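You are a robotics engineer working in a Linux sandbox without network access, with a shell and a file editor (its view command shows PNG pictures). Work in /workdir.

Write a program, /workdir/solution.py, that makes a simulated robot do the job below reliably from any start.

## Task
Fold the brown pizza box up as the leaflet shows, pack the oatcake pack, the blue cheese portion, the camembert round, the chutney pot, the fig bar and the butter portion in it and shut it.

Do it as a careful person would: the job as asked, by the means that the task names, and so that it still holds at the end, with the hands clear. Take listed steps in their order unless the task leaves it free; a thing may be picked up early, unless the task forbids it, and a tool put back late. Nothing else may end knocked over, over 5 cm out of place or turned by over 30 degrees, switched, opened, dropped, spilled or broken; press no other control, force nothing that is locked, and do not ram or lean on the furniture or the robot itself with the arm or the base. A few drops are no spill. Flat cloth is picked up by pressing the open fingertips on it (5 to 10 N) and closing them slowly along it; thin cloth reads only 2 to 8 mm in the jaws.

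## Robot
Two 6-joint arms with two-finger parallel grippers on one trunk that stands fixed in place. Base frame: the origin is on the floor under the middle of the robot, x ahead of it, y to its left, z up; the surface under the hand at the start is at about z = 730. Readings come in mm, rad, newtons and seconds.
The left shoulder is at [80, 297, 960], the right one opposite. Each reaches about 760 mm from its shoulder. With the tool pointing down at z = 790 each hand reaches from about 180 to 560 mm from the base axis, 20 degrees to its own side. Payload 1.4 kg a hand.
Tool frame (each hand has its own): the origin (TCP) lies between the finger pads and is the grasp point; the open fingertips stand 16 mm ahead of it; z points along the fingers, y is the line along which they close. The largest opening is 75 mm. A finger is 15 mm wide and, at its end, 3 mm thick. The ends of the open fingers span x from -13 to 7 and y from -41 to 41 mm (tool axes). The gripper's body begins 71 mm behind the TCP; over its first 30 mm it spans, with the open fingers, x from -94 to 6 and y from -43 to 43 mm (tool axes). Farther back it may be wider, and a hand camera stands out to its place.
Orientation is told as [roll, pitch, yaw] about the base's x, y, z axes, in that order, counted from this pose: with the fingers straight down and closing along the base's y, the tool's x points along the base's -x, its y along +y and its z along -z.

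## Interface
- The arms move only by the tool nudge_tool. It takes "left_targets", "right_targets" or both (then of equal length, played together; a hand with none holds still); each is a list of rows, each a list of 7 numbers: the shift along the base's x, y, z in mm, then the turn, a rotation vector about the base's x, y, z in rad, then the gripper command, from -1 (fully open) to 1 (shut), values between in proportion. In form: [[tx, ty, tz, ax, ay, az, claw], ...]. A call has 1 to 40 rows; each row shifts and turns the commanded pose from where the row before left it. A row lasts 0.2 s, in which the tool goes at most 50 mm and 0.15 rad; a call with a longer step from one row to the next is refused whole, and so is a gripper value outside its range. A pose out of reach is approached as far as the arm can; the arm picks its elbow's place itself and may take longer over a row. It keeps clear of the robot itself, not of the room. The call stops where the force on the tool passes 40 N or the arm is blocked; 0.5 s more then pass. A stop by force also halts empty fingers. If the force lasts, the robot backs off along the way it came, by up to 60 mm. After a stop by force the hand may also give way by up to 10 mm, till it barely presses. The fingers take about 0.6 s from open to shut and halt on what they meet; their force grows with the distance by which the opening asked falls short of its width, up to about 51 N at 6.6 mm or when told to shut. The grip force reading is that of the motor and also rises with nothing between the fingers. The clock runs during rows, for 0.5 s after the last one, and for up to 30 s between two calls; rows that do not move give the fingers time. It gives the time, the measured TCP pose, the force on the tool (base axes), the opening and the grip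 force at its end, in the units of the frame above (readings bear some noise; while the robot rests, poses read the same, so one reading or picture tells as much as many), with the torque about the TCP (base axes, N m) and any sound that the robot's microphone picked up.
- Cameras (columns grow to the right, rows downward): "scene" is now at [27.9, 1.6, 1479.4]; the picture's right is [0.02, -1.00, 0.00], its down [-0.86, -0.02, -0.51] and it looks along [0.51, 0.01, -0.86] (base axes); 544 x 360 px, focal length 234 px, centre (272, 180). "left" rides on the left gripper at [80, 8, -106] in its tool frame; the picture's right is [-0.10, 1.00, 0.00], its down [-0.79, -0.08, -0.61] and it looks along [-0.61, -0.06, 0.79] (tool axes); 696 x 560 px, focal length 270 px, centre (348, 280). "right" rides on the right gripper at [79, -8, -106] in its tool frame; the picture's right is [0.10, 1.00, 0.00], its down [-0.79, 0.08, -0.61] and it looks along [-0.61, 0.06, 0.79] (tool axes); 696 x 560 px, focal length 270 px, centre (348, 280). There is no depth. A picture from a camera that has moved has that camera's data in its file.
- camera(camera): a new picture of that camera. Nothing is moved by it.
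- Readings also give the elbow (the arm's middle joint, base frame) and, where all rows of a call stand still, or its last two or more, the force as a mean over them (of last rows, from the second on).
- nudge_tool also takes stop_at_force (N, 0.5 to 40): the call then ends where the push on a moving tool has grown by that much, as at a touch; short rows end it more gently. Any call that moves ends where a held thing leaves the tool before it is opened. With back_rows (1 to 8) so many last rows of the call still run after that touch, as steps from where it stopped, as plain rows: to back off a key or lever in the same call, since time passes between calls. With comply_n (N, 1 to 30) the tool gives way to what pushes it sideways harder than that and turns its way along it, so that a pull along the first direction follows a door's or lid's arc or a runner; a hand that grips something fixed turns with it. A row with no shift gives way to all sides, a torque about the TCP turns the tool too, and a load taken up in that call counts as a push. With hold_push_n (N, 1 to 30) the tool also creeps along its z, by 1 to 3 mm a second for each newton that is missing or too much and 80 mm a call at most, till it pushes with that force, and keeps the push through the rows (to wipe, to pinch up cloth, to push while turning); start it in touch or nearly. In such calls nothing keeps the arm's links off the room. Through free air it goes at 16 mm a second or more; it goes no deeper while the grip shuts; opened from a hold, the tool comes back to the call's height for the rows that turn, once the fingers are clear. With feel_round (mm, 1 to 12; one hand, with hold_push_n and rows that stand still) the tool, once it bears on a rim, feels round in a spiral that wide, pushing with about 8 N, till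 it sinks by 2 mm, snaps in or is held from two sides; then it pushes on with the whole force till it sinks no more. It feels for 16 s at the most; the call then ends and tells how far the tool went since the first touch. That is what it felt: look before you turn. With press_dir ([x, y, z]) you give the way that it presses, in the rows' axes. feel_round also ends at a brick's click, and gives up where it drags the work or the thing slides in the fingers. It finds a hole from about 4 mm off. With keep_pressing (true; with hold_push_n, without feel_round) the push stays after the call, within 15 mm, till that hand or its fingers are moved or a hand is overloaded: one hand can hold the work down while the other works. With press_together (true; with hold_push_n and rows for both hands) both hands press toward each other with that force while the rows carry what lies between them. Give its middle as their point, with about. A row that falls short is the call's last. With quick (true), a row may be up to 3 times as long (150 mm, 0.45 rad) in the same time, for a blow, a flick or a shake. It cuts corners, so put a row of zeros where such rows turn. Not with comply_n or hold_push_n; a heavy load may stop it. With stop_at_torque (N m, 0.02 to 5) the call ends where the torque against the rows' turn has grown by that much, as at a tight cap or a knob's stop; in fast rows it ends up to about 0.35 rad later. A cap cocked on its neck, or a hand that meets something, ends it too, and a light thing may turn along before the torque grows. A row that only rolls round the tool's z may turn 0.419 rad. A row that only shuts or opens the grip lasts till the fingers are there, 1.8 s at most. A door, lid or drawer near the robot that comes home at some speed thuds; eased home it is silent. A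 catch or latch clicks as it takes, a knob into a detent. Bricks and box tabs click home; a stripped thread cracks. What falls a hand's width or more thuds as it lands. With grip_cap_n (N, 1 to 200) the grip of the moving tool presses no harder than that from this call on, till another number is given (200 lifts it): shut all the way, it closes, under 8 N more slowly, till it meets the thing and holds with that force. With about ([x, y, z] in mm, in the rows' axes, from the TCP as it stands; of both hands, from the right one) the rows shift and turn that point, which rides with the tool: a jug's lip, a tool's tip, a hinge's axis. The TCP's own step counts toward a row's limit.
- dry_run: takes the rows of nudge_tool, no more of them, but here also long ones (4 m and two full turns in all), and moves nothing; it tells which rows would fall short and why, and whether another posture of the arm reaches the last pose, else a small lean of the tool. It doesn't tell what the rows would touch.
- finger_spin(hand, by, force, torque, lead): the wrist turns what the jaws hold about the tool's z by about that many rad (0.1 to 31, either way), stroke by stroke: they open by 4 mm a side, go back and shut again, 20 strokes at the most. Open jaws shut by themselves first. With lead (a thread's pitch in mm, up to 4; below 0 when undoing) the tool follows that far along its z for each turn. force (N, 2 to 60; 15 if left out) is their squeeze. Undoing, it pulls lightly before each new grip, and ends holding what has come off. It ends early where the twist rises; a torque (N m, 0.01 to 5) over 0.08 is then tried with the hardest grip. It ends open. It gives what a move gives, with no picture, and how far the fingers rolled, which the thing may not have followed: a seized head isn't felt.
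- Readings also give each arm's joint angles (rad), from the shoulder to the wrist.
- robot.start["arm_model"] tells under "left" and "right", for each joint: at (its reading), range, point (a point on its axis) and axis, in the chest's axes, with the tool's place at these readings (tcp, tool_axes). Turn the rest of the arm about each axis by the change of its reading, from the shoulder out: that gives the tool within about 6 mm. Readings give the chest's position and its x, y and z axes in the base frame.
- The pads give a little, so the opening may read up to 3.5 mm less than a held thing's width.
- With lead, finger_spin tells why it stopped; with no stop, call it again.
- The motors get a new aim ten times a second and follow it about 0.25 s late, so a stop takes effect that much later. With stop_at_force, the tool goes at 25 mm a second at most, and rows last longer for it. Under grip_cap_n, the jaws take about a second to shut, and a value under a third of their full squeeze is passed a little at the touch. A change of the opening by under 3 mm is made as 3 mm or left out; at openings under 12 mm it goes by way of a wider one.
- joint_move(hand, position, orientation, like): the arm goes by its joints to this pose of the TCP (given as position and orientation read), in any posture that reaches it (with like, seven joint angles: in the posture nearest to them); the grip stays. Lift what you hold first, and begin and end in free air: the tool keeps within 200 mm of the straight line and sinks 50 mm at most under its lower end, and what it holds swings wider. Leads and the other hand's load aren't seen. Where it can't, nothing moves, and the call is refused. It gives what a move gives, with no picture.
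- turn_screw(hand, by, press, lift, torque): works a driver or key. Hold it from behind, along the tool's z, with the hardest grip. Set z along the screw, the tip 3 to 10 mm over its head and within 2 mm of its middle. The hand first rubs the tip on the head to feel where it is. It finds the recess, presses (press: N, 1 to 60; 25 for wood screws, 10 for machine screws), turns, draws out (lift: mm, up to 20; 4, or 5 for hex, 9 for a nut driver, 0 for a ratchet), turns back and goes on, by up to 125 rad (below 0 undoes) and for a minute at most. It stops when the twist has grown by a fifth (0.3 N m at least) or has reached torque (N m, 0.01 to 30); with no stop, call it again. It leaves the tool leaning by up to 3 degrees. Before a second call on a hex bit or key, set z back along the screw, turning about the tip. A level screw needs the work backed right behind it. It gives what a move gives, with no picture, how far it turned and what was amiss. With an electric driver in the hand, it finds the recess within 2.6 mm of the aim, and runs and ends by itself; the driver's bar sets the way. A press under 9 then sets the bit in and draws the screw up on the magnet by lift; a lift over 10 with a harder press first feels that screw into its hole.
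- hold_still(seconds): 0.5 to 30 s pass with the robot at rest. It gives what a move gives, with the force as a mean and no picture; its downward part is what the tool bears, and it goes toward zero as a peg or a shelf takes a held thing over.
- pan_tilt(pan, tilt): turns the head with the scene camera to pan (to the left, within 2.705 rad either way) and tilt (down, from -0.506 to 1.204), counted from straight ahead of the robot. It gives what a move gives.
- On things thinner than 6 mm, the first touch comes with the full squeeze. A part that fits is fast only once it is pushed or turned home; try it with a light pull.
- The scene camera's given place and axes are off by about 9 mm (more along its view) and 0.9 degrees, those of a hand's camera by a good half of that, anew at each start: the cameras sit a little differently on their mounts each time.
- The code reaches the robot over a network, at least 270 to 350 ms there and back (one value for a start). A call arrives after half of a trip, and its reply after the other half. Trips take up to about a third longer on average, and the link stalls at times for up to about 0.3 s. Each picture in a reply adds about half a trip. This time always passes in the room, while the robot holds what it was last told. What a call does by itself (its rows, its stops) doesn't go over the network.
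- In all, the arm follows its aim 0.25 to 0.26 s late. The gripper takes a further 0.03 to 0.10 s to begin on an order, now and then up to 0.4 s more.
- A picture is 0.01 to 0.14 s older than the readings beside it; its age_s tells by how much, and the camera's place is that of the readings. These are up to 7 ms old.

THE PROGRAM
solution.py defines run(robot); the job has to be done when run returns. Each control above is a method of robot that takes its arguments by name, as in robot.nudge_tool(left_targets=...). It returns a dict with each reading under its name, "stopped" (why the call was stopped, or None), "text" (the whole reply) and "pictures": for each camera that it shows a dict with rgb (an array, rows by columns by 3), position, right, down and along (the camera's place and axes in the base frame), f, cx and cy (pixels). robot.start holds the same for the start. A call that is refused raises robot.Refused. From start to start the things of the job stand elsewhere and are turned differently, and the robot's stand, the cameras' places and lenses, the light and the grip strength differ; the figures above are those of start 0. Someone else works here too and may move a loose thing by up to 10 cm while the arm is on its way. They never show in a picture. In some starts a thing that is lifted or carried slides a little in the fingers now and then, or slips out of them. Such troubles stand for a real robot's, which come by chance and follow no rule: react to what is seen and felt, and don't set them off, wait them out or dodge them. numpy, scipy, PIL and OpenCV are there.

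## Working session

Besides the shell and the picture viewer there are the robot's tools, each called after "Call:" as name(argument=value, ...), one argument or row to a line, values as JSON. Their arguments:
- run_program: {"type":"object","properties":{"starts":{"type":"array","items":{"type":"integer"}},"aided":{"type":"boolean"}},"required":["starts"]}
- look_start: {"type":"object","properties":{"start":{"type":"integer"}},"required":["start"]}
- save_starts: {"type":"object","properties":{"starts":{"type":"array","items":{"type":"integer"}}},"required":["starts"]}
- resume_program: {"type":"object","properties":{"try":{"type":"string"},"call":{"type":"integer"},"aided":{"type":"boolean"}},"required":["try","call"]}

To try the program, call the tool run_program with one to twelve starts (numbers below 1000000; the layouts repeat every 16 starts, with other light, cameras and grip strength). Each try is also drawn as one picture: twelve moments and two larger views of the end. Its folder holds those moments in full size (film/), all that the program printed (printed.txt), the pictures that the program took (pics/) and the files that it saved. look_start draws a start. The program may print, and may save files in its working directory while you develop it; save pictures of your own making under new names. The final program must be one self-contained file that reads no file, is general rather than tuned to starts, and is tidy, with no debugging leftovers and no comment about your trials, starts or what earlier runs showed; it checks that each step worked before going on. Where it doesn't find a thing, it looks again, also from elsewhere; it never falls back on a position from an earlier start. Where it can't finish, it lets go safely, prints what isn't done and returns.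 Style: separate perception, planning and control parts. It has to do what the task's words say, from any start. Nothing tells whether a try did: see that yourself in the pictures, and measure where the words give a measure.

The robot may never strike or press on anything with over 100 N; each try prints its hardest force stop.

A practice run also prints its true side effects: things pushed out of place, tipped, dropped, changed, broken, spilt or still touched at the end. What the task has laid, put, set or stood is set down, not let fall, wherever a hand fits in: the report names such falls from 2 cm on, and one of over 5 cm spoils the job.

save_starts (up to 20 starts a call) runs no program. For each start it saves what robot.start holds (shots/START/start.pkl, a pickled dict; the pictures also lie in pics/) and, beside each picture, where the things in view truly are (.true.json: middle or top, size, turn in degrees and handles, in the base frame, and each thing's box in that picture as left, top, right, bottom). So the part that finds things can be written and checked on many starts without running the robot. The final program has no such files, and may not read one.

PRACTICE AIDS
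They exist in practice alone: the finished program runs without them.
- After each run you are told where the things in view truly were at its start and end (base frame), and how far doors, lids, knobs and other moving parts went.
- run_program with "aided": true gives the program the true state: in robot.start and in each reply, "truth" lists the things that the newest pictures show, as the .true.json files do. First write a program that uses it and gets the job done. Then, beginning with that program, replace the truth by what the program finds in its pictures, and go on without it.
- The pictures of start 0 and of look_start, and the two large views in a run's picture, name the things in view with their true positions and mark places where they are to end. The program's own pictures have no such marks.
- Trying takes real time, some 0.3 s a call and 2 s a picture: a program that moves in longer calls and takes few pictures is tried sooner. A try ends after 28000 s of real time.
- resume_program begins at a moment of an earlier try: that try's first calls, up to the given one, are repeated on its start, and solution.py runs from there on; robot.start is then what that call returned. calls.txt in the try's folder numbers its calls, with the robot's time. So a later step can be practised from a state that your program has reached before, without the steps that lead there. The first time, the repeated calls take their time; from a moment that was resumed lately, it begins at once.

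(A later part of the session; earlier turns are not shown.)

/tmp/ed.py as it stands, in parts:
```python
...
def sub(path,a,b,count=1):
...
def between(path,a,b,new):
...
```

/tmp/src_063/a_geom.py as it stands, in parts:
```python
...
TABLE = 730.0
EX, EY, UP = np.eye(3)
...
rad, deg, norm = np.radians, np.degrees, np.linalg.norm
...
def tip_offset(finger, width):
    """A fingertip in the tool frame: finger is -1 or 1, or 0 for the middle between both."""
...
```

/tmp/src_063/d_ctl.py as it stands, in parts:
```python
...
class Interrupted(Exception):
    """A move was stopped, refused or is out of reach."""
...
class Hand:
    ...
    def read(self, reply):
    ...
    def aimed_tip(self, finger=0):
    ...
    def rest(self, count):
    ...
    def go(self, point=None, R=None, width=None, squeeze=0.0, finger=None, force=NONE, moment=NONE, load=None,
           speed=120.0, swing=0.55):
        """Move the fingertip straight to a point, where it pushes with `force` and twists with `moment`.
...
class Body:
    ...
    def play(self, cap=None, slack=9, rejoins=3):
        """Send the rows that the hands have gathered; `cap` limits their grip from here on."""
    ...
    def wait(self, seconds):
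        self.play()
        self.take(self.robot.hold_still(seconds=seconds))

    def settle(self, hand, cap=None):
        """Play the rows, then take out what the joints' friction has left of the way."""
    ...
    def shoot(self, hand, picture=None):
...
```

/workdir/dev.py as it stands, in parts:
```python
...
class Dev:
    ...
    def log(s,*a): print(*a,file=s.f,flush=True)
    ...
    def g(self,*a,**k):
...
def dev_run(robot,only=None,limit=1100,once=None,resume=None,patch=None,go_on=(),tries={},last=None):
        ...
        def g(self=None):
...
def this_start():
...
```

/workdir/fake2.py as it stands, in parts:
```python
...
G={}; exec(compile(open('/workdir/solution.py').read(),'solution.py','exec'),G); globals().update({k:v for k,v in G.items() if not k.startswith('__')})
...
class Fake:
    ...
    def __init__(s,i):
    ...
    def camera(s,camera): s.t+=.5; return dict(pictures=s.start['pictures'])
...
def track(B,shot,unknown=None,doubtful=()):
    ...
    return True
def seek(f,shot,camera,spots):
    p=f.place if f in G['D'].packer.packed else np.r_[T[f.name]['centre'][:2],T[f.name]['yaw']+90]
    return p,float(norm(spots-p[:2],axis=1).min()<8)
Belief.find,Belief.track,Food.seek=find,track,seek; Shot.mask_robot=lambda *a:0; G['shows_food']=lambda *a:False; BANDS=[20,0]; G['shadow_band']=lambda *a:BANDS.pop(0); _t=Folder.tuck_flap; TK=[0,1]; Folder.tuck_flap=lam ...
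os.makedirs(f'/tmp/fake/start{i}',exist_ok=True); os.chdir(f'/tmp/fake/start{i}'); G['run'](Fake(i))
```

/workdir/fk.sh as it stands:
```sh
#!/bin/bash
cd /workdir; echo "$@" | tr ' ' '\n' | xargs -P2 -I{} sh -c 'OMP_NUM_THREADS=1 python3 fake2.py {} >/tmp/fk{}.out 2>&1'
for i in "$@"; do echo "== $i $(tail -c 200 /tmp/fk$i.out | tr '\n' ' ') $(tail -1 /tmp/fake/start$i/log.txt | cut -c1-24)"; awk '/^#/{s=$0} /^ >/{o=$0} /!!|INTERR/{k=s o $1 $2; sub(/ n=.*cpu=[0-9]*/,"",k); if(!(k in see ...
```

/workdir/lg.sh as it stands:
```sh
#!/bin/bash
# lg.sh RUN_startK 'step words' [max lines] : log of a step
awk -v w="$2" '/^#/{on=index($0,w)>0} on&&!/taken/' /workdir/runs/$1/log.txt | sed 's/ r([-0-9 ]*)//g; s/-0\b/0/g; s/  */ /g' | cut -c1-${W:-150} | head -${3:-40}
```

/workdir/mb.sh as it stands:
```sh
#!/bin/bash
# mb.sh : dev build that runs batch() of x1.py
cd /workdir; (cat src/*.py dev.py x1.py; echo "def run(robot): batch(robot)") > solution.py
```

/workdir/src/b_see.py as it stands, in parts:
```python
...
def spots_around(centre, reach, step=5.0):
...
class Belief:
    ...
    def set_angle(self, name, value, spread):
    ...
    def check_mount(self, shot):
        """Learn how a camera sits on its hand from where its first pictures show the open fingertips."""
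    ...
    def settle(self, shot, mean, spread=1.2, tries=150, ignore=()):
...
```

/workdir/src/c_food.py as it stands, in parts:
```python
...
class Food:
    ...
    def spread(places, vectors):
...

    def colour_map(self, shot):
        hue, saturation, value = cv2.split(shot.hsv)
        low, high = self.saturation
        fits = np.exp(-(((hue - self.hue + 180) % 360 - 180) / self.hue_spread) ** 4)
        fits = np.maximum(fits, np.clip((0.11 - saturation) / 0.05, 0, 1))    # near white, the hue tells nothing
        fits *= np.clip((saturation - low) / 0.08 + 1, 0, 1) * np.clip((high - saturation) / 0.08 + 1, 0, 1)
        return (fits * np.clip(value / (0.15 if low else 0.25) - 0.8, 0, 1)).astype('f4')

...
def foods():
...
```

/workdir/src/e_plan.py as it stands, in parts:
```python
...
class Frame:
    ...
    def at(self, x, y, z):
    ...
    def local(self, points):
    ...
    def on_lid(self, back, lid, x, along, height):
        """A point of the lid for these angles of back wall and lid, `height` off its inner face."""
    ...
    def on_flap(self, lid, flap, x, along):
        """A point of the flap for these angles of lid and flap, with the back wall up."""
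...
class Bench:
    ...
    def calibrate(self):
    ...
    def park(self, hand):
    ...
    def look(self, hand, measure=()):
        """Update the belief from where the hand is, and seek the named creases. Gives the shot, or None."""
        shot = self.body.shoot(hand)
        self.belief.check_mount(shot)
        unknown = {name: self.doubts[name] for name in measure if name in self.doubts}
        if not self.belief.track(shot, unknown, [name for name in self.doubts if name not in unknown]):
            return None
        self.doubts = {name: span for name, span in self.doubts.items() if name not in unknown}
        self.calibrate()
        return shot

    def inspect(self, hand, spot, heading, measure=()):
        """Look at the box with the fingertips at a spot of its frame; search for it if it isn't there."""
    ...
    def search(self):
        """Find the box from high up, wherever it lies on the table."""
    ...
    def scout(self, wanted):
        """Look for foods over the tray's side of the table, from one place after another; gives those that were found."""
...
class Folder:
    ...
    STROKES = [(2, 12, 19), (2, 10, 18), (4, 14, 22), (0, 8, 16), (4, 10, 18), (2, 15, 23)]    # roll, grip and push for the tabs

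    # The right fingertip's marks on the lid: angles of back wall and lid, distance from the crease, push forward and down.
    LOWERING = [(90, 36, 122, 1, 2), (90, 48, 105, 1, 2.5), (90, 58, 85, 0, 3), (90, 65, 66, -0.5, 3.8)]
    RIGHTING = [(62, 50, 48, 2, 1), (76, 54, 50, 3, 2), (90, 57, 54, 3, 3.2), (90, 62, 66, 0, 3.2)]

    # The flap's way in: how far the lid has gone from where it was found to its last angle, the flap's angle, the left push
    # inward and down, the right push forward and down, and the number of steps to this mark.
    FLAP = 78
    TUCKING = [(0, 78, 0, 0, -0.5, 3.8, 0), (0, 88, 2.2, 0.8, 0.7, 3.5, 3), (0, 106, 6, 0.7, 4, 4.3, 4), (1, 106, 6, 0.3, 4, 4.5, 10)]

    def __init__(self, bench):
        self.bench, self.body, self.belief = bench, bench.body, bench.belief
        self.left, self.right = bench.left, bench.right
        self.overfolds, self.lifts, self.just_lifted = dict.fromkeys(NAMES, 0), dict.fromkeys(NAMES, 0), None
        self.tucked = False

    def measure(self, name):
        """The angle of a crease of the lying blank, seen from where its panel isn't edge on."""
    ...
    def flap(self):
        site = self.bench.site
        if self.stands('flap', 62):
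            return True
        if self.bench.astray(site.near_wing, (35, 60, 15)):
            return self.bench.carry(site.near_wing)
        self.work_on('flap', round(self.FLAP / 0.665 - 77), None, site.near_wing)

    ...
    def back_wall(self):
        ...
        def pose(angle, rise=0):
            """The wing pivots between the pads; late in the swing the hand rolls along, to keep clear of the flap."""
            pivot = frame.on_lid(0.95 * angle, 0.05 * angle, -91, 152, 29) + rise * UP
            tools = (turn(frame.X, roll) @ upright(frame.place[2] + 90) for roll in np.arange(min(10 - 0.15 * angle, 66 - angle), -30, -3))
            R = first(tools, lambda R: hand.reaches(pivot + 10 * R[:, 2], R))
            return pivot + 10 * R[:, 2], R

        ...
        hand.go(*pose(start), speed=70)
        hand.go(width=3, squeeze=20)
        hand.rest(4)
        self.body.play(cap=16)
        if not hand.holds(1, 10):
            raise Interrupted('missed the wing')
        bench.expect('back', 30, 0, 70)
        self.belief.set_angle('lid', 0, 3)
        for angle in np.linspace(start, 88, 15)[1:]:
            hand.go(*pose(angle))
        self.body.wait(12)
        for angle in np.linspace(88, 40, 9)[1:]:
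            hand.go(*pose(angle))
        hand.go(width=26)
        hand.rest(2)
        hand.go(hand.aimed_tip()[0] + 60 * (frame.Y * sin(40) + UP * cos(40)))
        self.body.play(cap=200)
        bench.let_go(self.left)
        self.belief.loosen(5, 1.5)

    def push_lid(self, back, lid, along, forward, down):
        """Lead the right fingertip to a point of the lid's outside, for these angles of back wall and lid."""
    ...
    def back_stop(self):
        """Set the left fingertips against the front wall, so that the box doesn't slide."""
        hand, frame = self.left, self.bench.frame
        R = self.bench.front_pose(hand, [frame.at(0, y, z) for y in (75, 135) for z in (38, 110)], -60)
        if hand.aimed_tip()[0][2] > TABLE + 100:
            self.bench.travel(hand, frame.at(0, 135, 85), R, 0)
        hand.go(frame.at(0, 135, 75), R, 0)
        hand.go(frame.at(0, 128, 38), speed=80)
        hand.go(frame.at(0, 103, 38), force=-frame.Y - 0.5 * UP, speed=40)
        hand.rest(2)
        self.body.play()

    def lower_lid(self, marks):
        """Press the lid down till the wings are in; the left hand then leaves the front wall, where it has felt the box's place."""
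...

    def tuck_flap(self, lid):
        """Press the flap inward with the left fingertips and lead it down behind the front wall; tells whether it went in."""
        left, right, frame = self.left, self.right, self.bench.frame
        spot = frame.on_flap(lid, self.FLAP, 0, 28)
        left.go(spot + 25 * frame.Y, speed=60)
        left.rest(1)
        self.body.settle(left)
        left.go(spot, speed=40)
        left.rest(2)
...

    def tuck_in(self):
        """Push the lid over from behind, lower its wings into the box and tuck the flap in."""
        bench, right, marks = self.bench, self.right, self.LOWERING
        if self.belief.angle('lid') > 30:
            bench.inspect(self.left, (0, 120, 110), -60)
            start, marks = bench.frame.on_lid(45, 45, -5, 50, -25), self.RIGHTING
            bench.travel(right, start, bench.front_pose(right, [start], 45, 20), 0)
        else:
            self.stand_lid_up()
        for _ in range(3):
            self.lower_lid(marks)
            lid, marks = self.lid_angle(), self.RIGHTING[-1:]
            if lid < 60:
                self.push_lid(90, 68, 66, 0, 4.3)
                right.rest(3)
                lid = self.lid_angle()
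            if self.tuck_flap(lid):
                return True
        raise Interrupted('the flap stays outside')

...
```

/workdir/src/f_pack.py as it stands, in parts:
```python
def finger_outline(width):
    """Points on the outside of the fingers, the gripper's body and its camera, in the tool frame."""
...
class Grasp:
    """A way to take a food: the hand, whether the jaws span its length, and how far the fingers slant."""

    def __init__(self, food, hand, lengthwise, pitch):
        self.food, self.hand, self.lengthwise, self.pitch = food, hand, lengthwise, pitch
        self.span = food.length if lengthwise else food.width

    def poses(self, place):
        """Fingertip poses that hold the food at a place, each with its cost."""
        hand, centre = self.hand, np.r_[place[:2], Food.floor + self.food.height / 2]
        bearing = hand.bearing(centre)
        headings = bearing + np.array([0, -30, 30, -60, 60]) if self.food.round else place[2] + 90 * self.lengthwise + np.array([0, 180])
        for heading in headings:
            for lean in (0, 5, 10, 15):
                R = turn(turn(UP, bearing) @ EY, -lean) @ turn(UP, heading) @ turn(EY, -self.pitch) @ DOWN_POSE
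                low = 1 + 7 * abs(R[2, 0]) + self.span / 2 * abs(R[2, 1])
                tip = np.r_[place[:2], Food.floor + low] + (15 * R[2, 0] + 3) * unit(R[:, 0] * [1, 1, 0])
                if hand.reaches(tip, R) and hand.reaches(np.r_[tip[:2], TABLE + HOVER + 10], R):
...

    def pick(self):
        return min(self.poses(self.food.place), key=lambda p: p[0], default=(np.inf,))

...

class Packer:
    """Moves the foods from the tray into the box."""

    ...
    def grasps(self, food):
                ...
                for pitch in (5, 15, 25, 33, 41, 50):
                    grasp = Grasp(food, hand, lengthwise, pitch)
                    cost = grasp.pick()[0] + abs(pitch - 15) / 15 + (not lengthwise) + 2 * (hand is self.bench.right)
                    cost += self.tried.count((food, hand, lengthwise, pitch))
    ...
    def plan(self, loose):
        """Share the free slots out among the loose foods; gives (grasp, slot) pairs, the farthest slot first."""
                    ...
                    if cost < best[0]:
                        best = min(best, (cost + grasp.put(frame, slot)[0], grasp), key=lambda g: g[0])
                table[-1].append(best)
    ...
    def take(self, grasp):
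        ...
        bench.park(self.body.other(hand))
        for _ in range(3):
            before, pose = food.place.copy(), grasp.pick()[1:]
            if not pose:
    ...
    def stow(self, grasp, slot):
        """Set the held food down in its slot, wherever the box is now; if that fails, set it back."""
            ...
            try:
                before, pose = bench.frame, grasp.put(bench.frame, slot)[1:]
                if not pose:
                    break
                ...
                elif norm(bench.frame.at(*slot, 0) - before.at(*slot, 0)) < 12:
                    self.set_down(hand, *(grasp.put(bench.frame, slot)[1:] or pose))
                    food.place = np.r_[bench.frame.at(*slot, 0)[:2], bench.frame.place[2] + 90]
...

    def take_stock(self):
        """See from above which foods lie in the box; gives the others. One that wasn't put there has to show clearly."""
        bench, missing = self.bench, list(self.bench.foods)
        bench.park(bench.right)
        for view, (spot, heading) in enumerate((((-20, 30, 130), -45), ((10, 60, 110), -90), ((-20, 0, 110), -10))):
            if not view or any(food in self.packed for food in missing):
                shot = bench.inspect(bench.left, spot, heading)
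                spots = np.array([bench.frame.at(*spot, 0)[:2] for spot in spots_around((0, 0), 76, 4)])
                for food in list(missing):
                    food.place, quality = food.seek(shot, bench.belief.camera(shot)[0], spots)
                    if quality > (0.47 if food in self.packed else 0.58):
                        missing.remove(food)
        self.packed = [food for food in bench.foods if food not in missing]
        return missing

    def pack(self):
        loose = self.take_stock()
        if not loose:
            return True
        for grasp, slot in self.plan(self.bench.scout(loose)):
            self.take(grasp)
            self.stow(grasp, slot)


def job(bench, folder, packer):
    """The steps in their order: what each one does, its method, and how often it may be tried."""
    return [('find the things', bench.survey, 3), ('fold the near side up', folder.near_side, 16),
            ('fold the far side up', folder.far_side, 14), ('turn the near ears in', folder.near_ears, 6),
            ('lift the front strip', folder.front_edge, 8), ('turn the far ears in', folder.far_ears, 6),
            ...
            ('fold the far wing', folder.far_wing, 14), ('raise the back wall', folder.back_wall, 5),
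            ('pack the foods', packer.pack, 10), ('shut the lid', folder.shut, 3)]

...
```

```bash
cd /workdir; for f in runs/06[1-4]_start*/log.txt; do awk -v f=${f:5:12} '/^#/{st=$2" "$3" "$4} /^ >/{o=$2" "$3" "$4} /STOP.*held thing/{s=$0; getline; print f,st,"|",o,"|",substr(s,1,40),substr($0,1,60)}' $f; done | cut -c1-190; W=150 ./lg.sh 064_start141 "pack" 75 | tail -48
```

```text
061_start64/ roll the front | sweep   |   STOP 179 stopped in row 4 (left hand):   179 518s L(-1 70 29) e(4 -11 -9) r(-1 -3 -1) f(-1 1 -10) w
061_start66/ roll the front | sweep   |   STOP 234 stopped in row 4 (left hand):   234 633s L(-8 74 20) e(-3 -7 -18) r(2 -1 -1) f(-1 1 -8) w2
061_start67/ roll the front | sweep   |   STOP 171 stopped in row 4 (left hand):   171 486s L(1 72 44) e(6 -9 6) r(-2 -1 -0) f(-0 -3 -17) w23
061_start69/ fold the near | roll_up near wing |   STOP 222 stopped in row 3 (right hand)   222 619s R(-93 -257 4) e(-8 0 -71) r(0 32 0) f(-1 -6 -34) 
061_start71/ roll the front | sweep   |   STOP 160 stopped in row 6 (left hand):   160 450s L(-4 71 19) e(1 -7 -3) r(-1 -0 -0) f(-0 -1 -7) w2
061_start72/ roll the front | sweep   |   STOP 153 stopped in row 4 (left hand):   153 444s L(4 73 46) e(9 -8 8) r(-2 -2 0) f(-0 -4 -17) w24 
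061_start73/ roll the front | sweep   |   STOP 178 stopped in row 5 (left hand):   178 498s L(0 75 24) e(5 -3 2) r(-3 -1 -0) f(-2 1 -3) w23 g
061_start77/ fold the near | roll_up near side |   STOP 35 stopped in row 4 (right hand):   35 78s R(-96 -1 4) e(-7 -1 -71) r(0 23 -0) f(7 2 4) w43 g5
061_start77/ roll the front | sweep   |   STOP 246 stopped in row 4 (left hand):   246 683s L(-3 80 36) e(2 -1 -2) r(1 -1 -1) f(0 -4 -14) w21
061_start77/ roll the front | sweep   |   STOP 273 stopped in row 4 (left hand):   273 741s L(-3 78 39) e(2 -3 1) r(-1 -0 -1) f(0 -5 -17) w22
062_start100 roll the front | sweep   |   STOP 206 stopped in row 3 (left hand):   206 585s L(-4 72 42) e(1 -12 -6) r(1 -2 -1) f(-1 -1 -9) w3
062_start100 roll the front | sweep   |   STOP 208 stopped in row 4 (left hand):   208 589s L(-6 69 28) e(-1 -12 -10) r(-0 -2 -2) f(-1 1 -9) 
062_start100 pack the foods | stow blue ch |   STOP 368 stopped in row 7 (left hand):   368 1010s L(59 111 76) e(5 78 4) r(0 -0 7) f(-18 -2 35) w2
062_start101 roll the front | sweep   |   STOP 162 stopped in row 4 (left hand):   162 472s L(-6 71 28) e(-1 -10 -10) r(-0 -1 -1) f(-1 0 -11)
062_start102 fold the near | roll_up near side |   STOP 40 stopped in row 4 (right hand):   40 89s R(-98 -1 5) e(-9 -1 -70) r(0 25 -0) f(8 1 -3) w43 g
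062_start102 roll the front | sweep   |   STOP 175 stopped in row 4 (left hand):   175 486s L(-0 75 34) e(5 -6 -4) r(-0 -2 -1) f(-1 -1 -13) w
062_start102 roll the front | sweep   |   STOP 177 stopped in row 2 (left hand):   177 490s L(-7 72 20) e(-2 -6 -2) r(-18 -1 -1) f(-10 5 -16)
062_start103 roll the front | sweep   |   STOP 173 stopped in row 4 (left hand):   173 492s L(-2 73 31) e(3 -8 -7) r(-0 -2 -1) f(-1 -1 -12) w
062_start103 fold the near | roll_up near wing |   STOP 230 stopped in row 4 (right hand)   230 642s R(-94 -258 6) e(-9 -1 -69) r(-0 23 0) f(2 -4 -23)
062_start104 roll the front | sweep   |   STOP 156 stopped in row 4 (left hand):   156 466s L(-4 73 26) e(1 -8 -12) r(0 -2 -1) f(-1 1 -9) w27
062_start104 roll the front | sweep   |   STOP 158 stopped in row 6 (left hand):   158 470s L(-6 75 14) e(-1 -3 -8) r(-1 0 -0) f(-0 -1 -5) w2
062_start104 fold the flap | roll_up flap 16 |   STOP 187 stopped in row 4 (right hand)   187 546s R(-25 -340 7) e(0 -8 -68) r(-36 -0 -1) f(-28 -28 
062_start104 fold the near | bend_over near wing |   STOP 213 stopped in row 16 (right hand   213 621s R(-76 -253 9) e(-4 4 -4) r(1 -19 1) f(13 7 34) w0
062_start105 roll the front | sweep   |   STOP 163 stopped in row 3 (left hand):   163 475s L(0 77 42) e(5 -7 -6) r(1 -3 0) f(-2 -2 -11) w32 
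062_start105 roll the front | sweep   |   STOP 165 stopped in row 4 (left hand):   165 479s L(-0 75 32) e(5 -6 -6) r(-0 -2 -0) f(-1 -1 -12) w
062_start106 roll the front | sweep   |   STOP 160 stopped in row 4 (left hand):   160 465s L(1 76 33) e(6 -5 -5) r(-0 -2 -1) f(-1 -1 -13) w2
062_start106 fold the near | bend_over near wing |   STOP 227 stopped in row 18 (right hand   227 649s R(-86 -250 11) e(-13 7 -4) r(2 -15 -0) f(12 8 39)
062_start109 roll the front | sweep   |   STOP 187 stopped in row 4 (left hand):   187 526s L(-3 71 32) e(2 -10 -6) r(-1 -2 -2) f(-1 -0 -12) 
062_start109 pack the foods | stow camembe left |   STOP 423 stopped in row 5 (left hand):   423 1129s L(-33 126 69) e(17 93 -3) r(-0 1 12) f(-1 -14 -3
062_start96/ roll the front | sweep   |   STOP 155 stopped in row 6 (left hand):   155 448s L(-2 70 21) e(3 -8 -1) r(-2 -1 -1) f(-0 -1 -7) w2
062_start96/ fold the near | roll_up near wing |   STOP 233 stopped in row 5 (right hand)   233 643s R(-87 -257 5) e(-3 0 2) r(1 -20 1) f(8 7 27) w6 g
062_start97/ roll the front | sweep   |   STOP 162 stopped in row 3 (left hand):   162 466s L(2 78 46) e(7 -6 -2) r(-0 -2 0) f(-1 -4 -13) w31
062_start97/ roll the front | sweep   |   STOP 164 stopped in row 4 (left hand):   164 470s L(1 75 36) e(6 -6 -2) r(-0 -2 -1) f(-1 -2 -13) w2
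062_start98/ roll the front | sweep   |   STOP 177 stopped in row 4 (left hand):   177 508s L(1 72 33) e(6 -9 -5) r(-2 -2 -1) f(-1 -2 -15) w2
062_start98/ fold the near | bend_over near wing |   STOP 230 stopped in row 14 (right hand   230 646s R(-85 -251 13) e(-13 6 -1) r(1 -26 -0) f(12 10 60
062_start99/ roll the front | sweep   |   STOP 186 stopped in row 4 (left hand):   186 518s L(-3 71 31) e(2 -10 -7) r(-1 -2 -1) f(-1 0 -11) w
062_start99/ fold the far | bend_over far wing |   STOP 281 stopped in row 11 (right hand   281 769s R(71 -253 12) e(-2 4 1) r(1 29 0) f(78 -16 -64) w
063_start112 roll the front | sweep   |   STOP 153 stopped in row 4 (left hand):   153 465s L(-4 72 33) e(1 -9 -5) r(-1 -2 -1) f(-1 0 -12) w2
063_start112 roll the front | sweep   |   STOP 155 stopped in row 6 (left hand):   155 470s L(-6 72 12) e(-1 -7 -10) r(-1 0 -1) f(-0 -0 -5) w
063_start113 roll the front | sweep   |   STOP 162 stopped in row 4 (left hand):   162 480s L(-3 73 29) e(2 -8 -9) r(-1 -2 -0) f(-1 -0 -12) w
063_start114 roll the front | sweep   |   STOP 190 stopped in row 4 (left hand):   190 570s L(-3 72 33) e(2 -9 -5) r(-1 -2 -1) f(-1 -1 -13) w
063_start114 roll the front | sweep   |   STOP 192 stopped in row 6 (left hand):   192 575s L(-3 70 9) e(2 -8 -13) r(-1 -1 -0) f(-0 -1 -5) w2
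063_start116 roll the front | sweep   |   STOP 163 stopped in row 4 (left hand):   163 481s L(-5 72 33) e(0 -9 -5) r(-1 -2 -1) f(-1 -0 -12) w
063_start116 roll the front | sweep   |   STOP 165 stopped in row 6 (left hand):   165 486s L(-7 70 13) e(-2 -8 -9) r(-1 1 -1) f(0 -1 -7) w22
063_start117 roll the front | sweep   |   STOP 157 stopped in row 4 (left hand):   157 464s L(-4 69 31) e(1 -12 -7) r(-1 -2 -1) f(-1 0 -12) w
063_start117 roll the front | sweep   |   STOP 159 stopped in row 6 (left hand):   159 468s L(-34 99 -25) e(-29 21 -47) r(6 6 -1) f(2 -3 -2) 
063_start118 roll the front | sweep   |   STOP 197 stopped in row 3 (left hand):   197 568s L(-1 78 44) e(4 -6 -4) r(1 -2 -0) f(-1 -4 -12) w2
063_start118 roll the front | sweep   |   STOP 199 stopped in row 4 (left hand):   199 572s L(-4 73 26) e(1 -8 -12) r(1 -2 -1) f(-1 1 -9) w27
063_start118 roll the front | sweep   |   STOP 200 stopped in row 2 (left hand):   200 573s L(-3 77 25) e(2 -4 -13) r(2 -2 -0) f(-1 0 -8) w24
063_start118 fold the near | roll_up near wing |   STOP 255 stopped in row 3 (right hand)   255 726s R(-83 -258 7) e(2 -1 -68) r(0 33 1) f(-11 -12 -59
063_start120 roll the front | sweep   |   STOP 164 stopped in row 4 (left hand):   164 482s L(0 71 36) e(5 -10 -2) r(-1 -2 -1) f(-1 -1 -12) w
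063_start121 roll the front | sweep   |   STOP 186 stopped in row 3 (left hand):   186 540s L(11 76 30) e(16 -5 -8) r(-1 -5 1) f(-3 0 -11) w2
063_start121 roll the front | sweep   |   STOP 187 stopped in row 7 (left hand):   187 542s L(11 78 28) e(16 -3 -10) r(2 -5 1) f(-3 1 -6) w23
063_start121 fold the near | roll_up near wing |   STOP 249 stopped in row 4 (right hand)   249 702s R(-90 -257 5) e(-5 0 -70) r(-1 23 0) f(-0 -6 -31)
063_start121 pack the foods | stow chutney left |   STOP 340 stopped in row 7 (left hand):   340 968s L(57 159 105) e(5 132 25) r(1 1 27) f(-14 -5 2) w
063_start122 roll the front | sweep   |   STOP 166 stopped in row 4 (left hand):   166 506s L(2 74 33) e(7 -7 -5) r(-1 -2 0) f(-2 -1 -12) w26
063_start123 roll the front | sweep   |   STOP 155 stopped in row 4 (left hand):   155 464s L(-4 71 34) e(1 -10 -4) r(-1 -2 -1) f(-1 0 -12) w
064_start128 roll the front | sweep   |   STOP 150 stopped in row 4 (left hand):   150 447s L(-2 69 37) e(3 -12 -1) r(-2 -2 -1) f(-1 -0 -13) 
064_start128 fold the near | roll_up near wing |   STOP 209 stopped in row 4 (right hand)   209 603s R(-90 -257 8) e(-5 0 -67) r(0 34 0) f(-3 -6 -33) 
064_start129 roll the front | sweep   |   STOP 159 stopped in row 4 (left hand):   159 473s L(-7 73 31) e(-1 -8 -7) r(-1 -2 -1) f(-1 0 -11) w
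064_start130 roll the front | sweep   |   STOP 224 stopped in row 4 (left hand):   224 650s L(-3 72 35) e(2 -9 -3) r(-1 -2 -2) f(-1 -1 -14) w
064_start130 roll the front | sweep   |   STOP 226 stopped in row 6 (left hand):   226 655s L(-4 69 18) e(1 -9 -4) r(-1 -1 -1) f(-1 -0 -5) w2
064_start131 fold the near | roll_up near side |   STOP 28 stopped in row 3 (right hand):   28 65s R(-100 -1 5) e(-11 -1 -70) r(0 28 -0) f(3 -2 -18) w
064_start131 roll the front | sweep   |   STOP 166 stopped in row 3 (left hand):   166 492s L(-5 75 20) e(-0 -3 -2) r(-14 -1 -0) f(-7 5 -12) 
064_start132 roll the front | sweep   |   STOP 179 stopped in row 4 (left hand):   179 515s L(-3 73 28) e(2 -8 -10) r(0 -3 -1) f(-1 1 -9) w27
064_start132 roll the front | sweep   |   STOP 181 stopped in row 6 (left hand):   181 519s L(-4 73 15) e(1 -5 -7) r(-1 0 -1) f(-0 -1 -7) w22
064_start133 roll the front | sweep   |   STOP 188 stopped in row 4 (left hand):   188 544s L(-1 71 34) e(4 -10 -4) r(-1 -2 -1) f(-1 -1 -13) 
064_start133 roll the front | sweep   |   STOP 190 stopped in row 6 (left hand):   190 549s L(-28 96 -16) e(-23 18 -38) r(4 6 -1) f(2 -2 -4) 
064_start133 fold the flap | roll_up flap 13 |   STOP 219 stopped in row 4 (right hand)   219 620s R(-24 -339 5) e(1 -7 -70) r(-34 -0 -1) f(-26 -25 
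064_start133 pack the foods | stow fig bar |   STOP 400 stopped in row 6 (left hand):   400 1099s L(-119 276 104) e(-68 244 24) r(1 -0 7) f(-18 -1
064_start134 roll the front | sweep   |   STOP 186 stopped in row 4 (left hand):   186 550s L(-4 73 30) e(1 -8 -8) r(-0 -2 -1) f(-1 -1 -12) w
064_start135 roll the front | sweep   |   STOP 179 stopped in row 3 (left hand):   179 513s L(1 77 46) e(6 -7 -2) r(-1 -2 -0) f(-1 -5 -15) w3
064_start135 roll the front | sweep   |   STOP 182 stopped in row 6 (left hand):   182 519s L(-3 74 15) e(2 -4 -7) r(-1 -0 0) f(-0 -1 -7) w20
064_start135 roll the front | seat_tabs   |   STOP 185 stopped in row 3 (left hand):   185 524s L(-7 90 17) e(-2 -6 5) r(-1 0 1) f(0 -1 -4) w8 g5
064_start136 roll the front | sweep   |   STOP 153 stopped in row 3 (left hand):   153 474s L(0 77 43) e(5 -7 -5) r(1 -2 0) f(-1 -2 -11) w32 
064_start136 roll the front | sweep   |   STOP 155 stopped in row 4 (left hand):   155 478s L(-2 74 30) e(3 -7 -8) r(0 -2 -0) f(-1 0 -10) w26
064_start136 roll the front | sweep   |   STOP 157 stopped in row 5 (left hand):   157 482s L(-5 76 15) e(0 -2 -7) r(-2 0 -1) f(-1 -1 -6) w23
064_start137 fold the far | roll_up far side |   STOP 70 stopped in row 3 (right hand):   70 184s R(92 1 4) e(3 1 -71) r(0 -39 -0) f(-4 -13 -69) w44
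064_start137 roll the front | sweep   |   STOP 166 stopped in row 3 (left hand):   166 490s L(2 76 45) e(7 -8 -3) r(-1 -2 0) f(-1 -3 -13) w32
064_start137 roll the front | sweep   |   STOP 168 stopped in row 4 (left hand):   168 494s L(0 72 32) e(5 -9 -6) r(-1 -2 -0) f(-1 -0 -11) w2
064_start140 roll the front | sweep   |   STOP 180 stopped in row 4 (left hand):   180 520s L(-1 71 33) e(4 -10 -5) r(-1 -2 -1) f(-1 -0 -12) 
064_start140 fold the near | roll_up near wing |   STOP 263 stopped in row 6 (right hand)   263 731s R(-87 -256 4) e(-2 1 1) r(0 -1 0) f(-1 -0 -17) w1
064_start141 roll the front | sweep   |   STOP 196 stopped in row 6 (left hand):   196 571s L(-6 72 18) e(-1 -6 -4) r(-2 1 -1) f(-0 -1 -8) w2
064_start141 fold the near | roll_up near wing |   STOP 263 stopped in row 7 (right hand)   263 751s R(-87 -258 3) e(-2 -1 0) r(0 -2 0) f(-0 1 -13) w1
064_start141 pack the foods | stow oatcake left |   STOP 397 stopped in row 8 (left hand):   397 1136s L(-43 220 104) e(7 187 24) r(2 6 -65) f(-19 -19 
 337 987s R(-40 211 38) e(0 0 4) f(0 0 -1) w72 g0 | [428 -93 -1]
 338 992s R(-41 210 3) e(-1 -1 -3) f(0 -1 4) w52 g6 | [428 -93 -1]
 > stow blue ch right L1 p15 (51 -39)
 339 996s R(50 -43 79) e(-2 -4 -1) f(0 0 -1) w52 g5 | back=29 [428 -93 -1]
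 340 look61 r ok 0.76/54 (424 -92 -1) err(-4 1 0) | [428 -93 -1]
 341 999s R(51 -42 37) e(-1 -3 0) f(1 0 -2) w52 g6 | [428 -93 -1]
 342 1000s R(51 -41 35) e(0 -2 -1) f(0 0 -1) w52 g6 | [428 -93 -1]
 343 1003s R(48 -42 3) e(-4 -3 -3) f(0 0 -3) w52 g6 | [428 -93 -1]
 344 1005s R(56 -39 73) e(4 0 -3) f(-1 0 4) w62 g0 | [428 -93 -1]
 > take camembe left L1 p25
 345 1009s R(-145 -473 199) e(-2 -2 -1) f(0 0 1) w62 g0 | [428 -93 -1]
 346 1012s L(43 289 70) e(-5 -1 -2) f(0 0 -1) w75 g0 | [428 -93 -1]
 camembe 0.62 at(471 195 0) err(-6 0 0)
 348 1014s L(41 288 35) e(-2 1 0) f(1 -1 -2) w63 g0 | [428 -93 -1]
 349 1019s L(43 287 7) e(0 0 0) f(0 0 2) w43 g6 | [428 -93 -1]
 > stow camembe left L1 p25 (0 -39)
 350 1023s L(0 -46 92) e(-3 -4 12) f(1 0 -2) w43 g6 | [428 -93 -1]
 351 look63 l ok 0.78/69 (423 -93 -1) err(-5 0 0) | [428 -93 -1]
 352 1025s L(1 -42 40) e(-2 -1 3) f(1 -1 -3) w43 g6 | [428 -93 -1]
 353 1028s L(-3 -39 7) e(-5 2 0) f(0 0 -3) w43 g6 | [428 -93 -1]
 354 1030s L(5 -46 75) e(3 -4 -1) f(-1 2 3) w53 g0 | [428 -93 -1]
 > take fig bar left L1 p25
 355 1034s L(127 292 74) e(2 6 2) f(0 -1 -2) w75 g0 | [428 -93 -1]
 fig bar 0.76 at(562 195 0) err(0 2 1)
 357 1036s L(133 291 36) e(0 4 1) f(0 -1 -2) w75 g0 | [428 -93 -1]
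 358 1038s L(135 289 34) e(2 2 -1) f(0 -1 -3) w75 g0 | [428 -93 -1]
 359 1039s L(133 287 34) e(0 -1 -2) f(0 0 -1) w75 g0 | [428 -93 -1]
 360 1043s L(138 287 10) e(5 -1 2) f(0 0 -1) w55 g6 | [428 -93 -1]
 > stow fig bar left L1 p25 (51 33)
 361 1048s L(61 28 98) e(6 -5 18) f(-1 1 0) w55 g6 | [428 -93 -1]
 362 look65 l REJECT 0.32/-51 (472 -100 0) err(44 -7 1) | [428 -93 -1]
 > search
 363 1053s L(-134 461 200) e(-1 1 0) f(0 0 2) w55 g6 | [428 -93 -1]
 364 1056s R(-42 -175 253) e(-2 3 -2) f(0 0 2) w62 g0 | [428 -93 -1]
 365 look66 r ok 0.79/148 (425 -94 -1) err(-3 -1 0) flap+7 | [428 -93 -1]
 366 1063s R(-151 -472 199) e(-6 -3 -1) f(1 0 2) w62 g0 | [428 -93 -1]
 367 1066s L(54 33 76) e(-1 0 -4) f(0 0 0) w55 g6 | [428 -93 -1]
 368 look67 l ok 0.81/58 (425 -94 -1) err(-3 -1 0) | [428 -93 -1]
 369 1069s L(53 33 40) e(-1 0 2) f(0 0 0) w55 g6 | [428 -93 -1]
 370 1072s L(52 33 10) e(-2 0 3) f(0 0 -4) w55 g7 | [428 -93 -1]
 371 1074s L(57 33 77) e(2 0 1) f(-1 1 2) w65 g0 | [428 -93 -1]
 > take butter left L0 p25
 372 1077s L(123 219 66) e(-5 5 -6) f(0 0 1) w75 g0 | [428 -93 -1]
 butter 0.84 at(556 116 -1) err(-5 -1 0)
 374 1080s L(130 215 38) e(0 2 2) f(1 0 -2) w53 g0 | [428 -93 -1]
 375 1084s L(129 215 6) e(0 2 -1) f(0 0 2) w34 g7 | [428 -93 -1]
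 > stow butter left L0 p25 (-51 -39)
 376 1089s L(-54 -42 79) e(-3 1 -1) f(0 0 -1) w34 g6 | [428 -93 -1]
```

```bash
cd /workdir; cp -r src /tmp/src_064; cat /tmp/ed.py | head -5; cat > /tmp/e1.py <<'E'
exec(open('/tmp/ed.py').read())
sub(C,"""        self.play()
        other = self.other(hand)
        picture = picture or self.robot.camera(camera=hand.name)['pictures'][hand.name]
""","""        if picture is None:
            self.wait(0.5)    # the camera comes to rest later than the readings do
            picture = self.robot.camera(camera=hand.name)['pictures'][hand.name]
        other = self.other(hand)
""")
sub(P,"""        shot = self.body.shoot(hand)
        self.belief.check_mount(shot)
        unknown = {name: self.doubts[name] for name in measure if name in self.doubts}
        if not self.belief.track(shot, unknown, [name for name in self.doubts if name not in unknown]):
            return None
        self.doubts = {name: span for name, span in self.doubts.items() if name not in unknown}
        self.calibrate()
        return shot
""","""        unknown = {name: span for name, span in self.doubts.items() if name in measure}
        others = {name: span for name, span in self.doubts.items() if name not in measure}
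        for _ in range(2):
            shot = self.body.shoot(hand)
            self.belief.check_mount(shot)
            if self.belief.track(shot, unknown, others):
                self.doubts = others
                self.calibrate()
                return shot
        return None
""")
sub(P,"0.05 * angle, -91, 152, 29)","0.05 * angle, -91, 142, 31)")
sub(P,"np.linspace(start, 88, 15)","np.linspace(start, 82, 15)")
sub(P,"np.linspace(88, 40, 9)","np.linspace(82, 40, 9)")
sub(P,"""    FLAP = 78
    TUCKING = [(0, 78, 0, 0, -0.5, 3.8, 0), (0, 88, 2.2, 0.8, 0.7, 3.5, 3), (0, 106, 6, 0.7, 4, 4.3, 4), (1, 106, 6, 0.3, 4, 4.5, 10)]
""","""    FLAP = 78    # the angle to which it springs back
    TUCKING = [(0, FLAP, 0, 0, -0.5, 3.8, 0), (0, 88, 2.2, 1, 0.7, 3.5, 3), (0, 106, 6, 1.5, 4, 4.1, 4), (1, 106, 6, 1, 4, 4.5, 10)]
""")
sub(P,"round(self.FLAP / 0.665 - 77)","40")
between(P,"    def tuck_flap(self, lid):","    def tuck_in(self):",'''    def tuck_flap(self, lid, steeper):
        """Press the flap inward with the left fingertips and lead it down behind the front wall; tells whether it went in."""
        left, right, frame = self.left, self.right, self.bench.frame
        spot = frame.on_flap(lid, self.FLAP, 0, 28)
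        left.go(spot + 25 * frame.Y, speed=60)
        left.rest(1)
        self.body.settle(left)
        left.go(spot, speed=40)
        left.rest(2)
        self.body.play()
        self.belief.set_angle('lid', 47, 8)
        offset = right.aimed_tip()[0] - frame.on_lid(90, lid, -5, 66, -4)
        for start, end in zip(self.TUCKING, self.TUCKING[1:]):
            for share, flap, inward, down, forward, press, _ in np.linspace(start, end, end[-1] + 1)[1:]:
                angle = lid + share * (80.5 - lid)
                right.go(frame.on_lid(90, angle, -5, 66, -4) + offset, force=forward * frame.Y - press * UP)
                left.go(frame.on_flap(angle, flap, 0, 28), force=-inward * frame.Y - (down + steeper) * UP)
        self.push_lid(90, 86, 58, 4, 11)
        left.rest(2)
        left.go(force=-3 * frame.Y)
        right.rest(4)
        self.body.play()
        tucked = frame.local(right.tip()[0])[2] < 65
        left.go(frame.at(0, 125, 64 if tucked else 105), speed=50)
        if not tucked:
            self.push_lid(*self.RIGHTING[-1])
        self.body.play()
        return tucked

''')
sub(P,"""        for _ in range(3):
            self.lower_lid(marks)""","""        for steeper in (0, 0.8, 1.6):
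            self.lower_lid(marks)""")
sub(P,"if self.tuck_flap(lid):","if self.tuck_flap(lid, steeper):")
sub(P,"if hand.aimed_tip()[0][2] > TABLE + 100:","if hand.aimed_tip()[0][2] > TABLE + 107:")
sub(F,"""    def colour_map(self, shot):""","""    def distance(self, points):
        \"\"\"How far the nearest of these points lies outside the food, seen from above.\"\"\"
        normals, outline = (self.spread(self.place[None], vectors)[0] for vectors in (self.normals, self.outline))
        return ((points[:, None, :2] - self.place[:2] - outline) * normals).sum(2).max(1).min()

    def colour_map(self, shot):""")
between(K,"    def __init__(self, food, hand, lengthwise, pitch):","    def poses(self, place):",'''    def __init__(self, bench, food, hand, lengthwise, pitch):
        self.bench, self.food, self.hand, self.lengthwise, self.pitch = bench, food, hand, lengthwise, pitch
        self.span = food.length if lengthwise else food.width

''')
between(K,"    def pick(self):","class Packer:",'''    def best(self, place, play, neighbours=()):
        """The cheapest pose at a place, where too little room for the jaws, opened by `play`, adds to the cost."""
        frame, options = self.bench.frame, []
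        boxed = abs(frame.local(np.r_[place[:2], TABLE])).max() < 95
        for cost, tip, R in self.poses(place):
            points = tip + (finger_outline(self.span + play) - tip_offset(0, 0)) @ R.T
            x, y, z = frame.local(points).T
            inside = np.minimum(92.5 - abs(x), np.minimum(89 - y, y + 94))
            walls = inside[(z < 54) & (inside > -25)] if boxed else -inside[z < 54] - 10
            lid = ((z + 1.4 * (y + 99)) / 1.7)[y < -99]
            room = min(99, *walls, *lid, *(food.distance(points[z < 22]) for food in neighbours))
            options.append((cost + max(5 - room, 0) ** 2 / 12, tip, R))
        return min(options, key=lambda p: p[0], default=(np.inf,))

    def pick(self):
        return self.best(self.food.place, 19, [food for food in self.bench.foods if food is not self.food and food.place is not None])

    def put(self, slot):
        frame = self.bench.frame
        return self.best(np.r_[frame.at(*slot, 0)[:2], frame.place[2] + 90], 9)


''')
sub(K,"Grasp(food, hand, lengthwise, pitch)\n","Grasp(self.bench, food, hand, lengthwise, pitch)\n")
sub(K,"grasp.put(frame, slot)[0]","grasp.put(slot)[0]")
sub(K,"grasp.put(bench.frame, slot)[1:]\n","grasp.put(slot)[1:]\n")
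sub(K,"grasp.put(bench.frame, slot)[1:] or pose","grasp.put(slot)[1:] or pose")
between(K,"    def take_stock(self):","def job(",'''    def take_stock(self):
        """See from above which foods lie in the box; one that wasn't put there has to show clearly."""
        bench, found = self.bench, []
        bench.park(bench.right)
        for view, (spot, heading) in enumerate((((-20, 40, 130), -45), ((10, 60, 110), -90), ((-20, 0, 110), -10))):
            if not view or any(food not in found for food in self.packed):
                shot = bench.inspect(bench.left, spot, heading)
                spots = np.array([bench.frame.at(*spot, 0)[:2] for spot in spots_around((0, 0), 76, 4)])
                for food in bench.foods:
                    place, quality = food.seek(shot, bench.belief.camera(shot)[0], spots)
                    if food not in found and quality > (0.47 if food in self.packed else 0.58):
                        food.place = place
                        found.append(food)
        return found

    def pack(self):
        """Stow the loose foods. One that has fallen into the box is first taken again and set down properly."""
        boxed = self.take_stock()
        fallen = [food for food in boxed if food not in self.packed and sum(food in tried for tried in self.tried) < 5]
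        self.packed = [food for food in boxed if food not in fallen]
        if len(self.packed) == len(self.bench.foods):
            return True
        for grasp, slot in self.plan(fallen or self.bench.scout([food for food in self.bench.foods if food not in boxed])):
            self.take(grasp)
            self.stow(grasp, slot)


''')
sub(K,"packer.pack, 10)","packer.pack, 12)")
E
python3 /tmp/e1.py; cat > x1.py <<'E'
def last_looks(D):
    if D.t<1690 and D.bench.belief.angle('lid')>25:
        D.bench.belief.set_angle('lid',90,5); D.bench.belief.set_angle('back',90,3); D.bench.doubts={}
        with suppress(Interrupted): D.bench.search()
def batch(robot):
    dev_run(robot,limit=1700,tries={'roll':3,'shut':2,'raise':4},last=last_looks)
E
sed -i 's/Folder.tuck_flap=lambda s,l:(_t(s,l),TK.pop(0))\[1\]/Folder.tuck_flap=lambda s,*l:(_t(s,*l),TK.pop(0))[1]/' fake2.py; ./mb.sh; time ./fk.sh 1 3 6 9 10 0
```

```text
import re
def sub(path,a,b,count=1):
    s=open(path).read(); assert s.count(a)>=1,(path,a[:60]); assert count!=1 or s.count(a)==1,('many',a[:60]); open(path,'w').write(s.replace(a,b))
def between(path,a,b,new):
    s=open(path).read(); i=s.index(a); j=len(s) if b is None else s.index(b,i+1); open(path,'w').write(s[:i]+new+s[j:])
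== 1 The box is folded, packed and shut.  # END n=399 t=1030 base=
== 3 The box is folded, packed and shut.  # END n=391 t=1009 base=
== 6 The box is folded, packed and shut.  # END n=402 t=1032 base=
== 9 The box is folded, packed and shut.  # END n=403 t=1038 base=
== 10 The box is folded, packed and shut.  # END n=403 t=1039 base=
== 0 The box is folded, packed and shut.  # END n=397 t=1027 base=
real	1m5.092s
user	2m2.326s
sys	0m2.072s
```

```bash
cd /workdir; cat > /tmp/e2.py <<'E'
exec(open('/tmp/ed.py').read())
sub(P,"TABLE + 107","TABLE + 100"); sub(P,"64 if tucked else 105","64 if tucked else 98")
s=open('/workdir/fake2.py').read()
s=s.replace("def seek(f,shot,camera,spots):\n","""FELL={}; _stow=Packer.stow
def stow(s,g,slot):
    if len(s.packed)==i%5 and not FELL:
        F=s.bench.frame; FELL[g.food]=np.r_[F.at(*[(-20,55),(30,60),(-60,45),(10,125),(0,40)][i%5],0)[:2],40*i]; raise Interrupted('fell')
    return _stow(s,g,slot)
Packer.stow=stow
def seek(f,shot,camera,spots):
    if f in FELL and f not in G['D'].packer.packed: return FELL[f],float(norm(spots-FELL[f][:2],axis=1).min()<8)
""")
open('/workdir/fake2.py','w').write(s)
E
python3 /tmp/e2.py; ./mb.sh; ./fk.sh 0 1 2 3 4 9; for i in 0 1 2 3 4 9; do grep -E '> (take|stow)|fell' /tmp/fake/start$i/log.txt | grep -v '> stow' | cut -c9-30 | tr '\n' ';' | sed 's/  */ /g' | cut -c1-250; echo; done
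```

```text
== 0 The box is folded, packed and shut.  # END n=412 t=1055 base=
# pack the foods  > stow blue ch right L1 p15 (51 -39)   INTERRUPTED stow fell ['stow:48']
== 1 The box is folded, packed and shut.  # END n=418 t=1076 base=
# pack the foods  > stow blue ch right L1 p15 (0 -39)   INTERRUPTED stow fell ['stow:48']
== 2 The box is folded, packed and shut.  # END n=412 t=1044 base=
# pack the foods  > stow oatcake left L1 p25 (51 33)   INTERRUPTED stow fell ['stow:48']
== 3 The box is folded, packed and shut.  # END n=404 t=1032 base=
# pack the foods  > stow oatcake left L1 p15 (-51 -39)   INTERRUPTED stow fell ['stow:48']
== 4 The box is folded, packed and shut.  # END n=411 t=1044 base=
# pack the foods  > stow fig bar left L1 p15 (0 33)   INTERRUPTED stow fell ['stow:48']
== 9 The box is folded, packed and shut.  # END n=419 t=1068 base=
# pack the foods  > stow butter  left L1 p33 (0 33)   INTERRUPTED stow fell ['stow:48']
stock;blue ch right L1 p15;UPTED stow fell ['stow;stock;blue ch left L1 p25;stock;camembe left L1 p25;chutney left L1 p25;fig bar left L1 p25;butter left L1 p15;oatcake left L1 p15;stock;

stock;oatcake right L1 p15;blue ch right L1 p15;UPTED stow fell ['stow;stock;blue ch right L0 p25;stock;butter right L1 p15;chutney left L1 p33;camembe right L1 p15;fig bar left L0 p25;stock;

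stock;chutney left L1 p25;camembe left L1 p25;oatcake left L1 p25;UPTED stow fell ['stow;stock;oatcake left L1 p5;stock;fig bar left L1 p25;butter left L1 p25;blue ch left L1 p15;stock;

stock;chutney left L1 p25;camembe left L1 p25;butter left L1 p15;oatcake left L1 p15;UPTED stow fell ['stow;stock;blue ch left L1 p15;oatcake left L0 p41;fig bar left L1 p15;stock;

stock;camembe left L1 p25;chutney left L1 p25;oatcake left L1 p25;blue ch left L1 p25;fig bar left L1 p15;UPTED stow fell ['stow;stock;fig bar left L0 p15;stock;butter left L1 p15;stock;

stock;blue ch right L1 p15;oatcake right L1 p15;chutney left L1 p33;camembe right L1 p15;butter left L1 p33;UPTED stow fell ['stow;stock;butter left L0 p33;stock;fig bar left L1 p25;stock;
```

```bash
cd /workdir; cat > x1.py <<'E'
def last_looks(D):
    if D.t<1690 and D.bench.belief.angle('lid')>25:
        D.bench.belief.set_angle('lid',90,5); D.bench.belief.set_angle('back',90,3); D.bench.doubts={}
        with suppress(Interrupted): D.bench.search()
def drop_test(D):
    put,done=Packer.set_down,[]
    def set_down(s,hand,tip,R):
        if len(s.packed)==(1,2,3)[this_start()%3] and not done:
            done.append(1); D.log(' > TESTDROP'); hand.go(width=75); hand.rest(3); s.body.play(cap=200); raise Interrupted('test drop')
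        return put(s,hand,tip,R)
    Packer.set_down=set_down
def batch(robot):
    dev_run(robot,limit=1700,tries={'roll':3,'shut':2,'raise':4},last=last_looks,patch=drop_test if this_start() in (143,147,151,3) else None)
E
./mb.sh; ./fk.sh 3 10; grep -c TESTDROP /tmp/fake/start3/log.txt
```

```text
== 3 The box is folded, packed and shut.  # END n=421 t=1064 base=
# pack the foods  > TESTDROP   INTERRUPTED stow test drop ['stow:49', 'stow:2086', 'set_down:2281']
# pack the foods  > stow blue ch left L1 p15 (-51 -39)   INTERRUPTED stow fell ['stow:48']
== 10 The box is folded, packed and shut.  # END n=420 t=1079 base=
# pack the foods  > stow oatcake right L1 p15 (51 -39)   INTERRUPTED stow fell ['stow:48']
1
```

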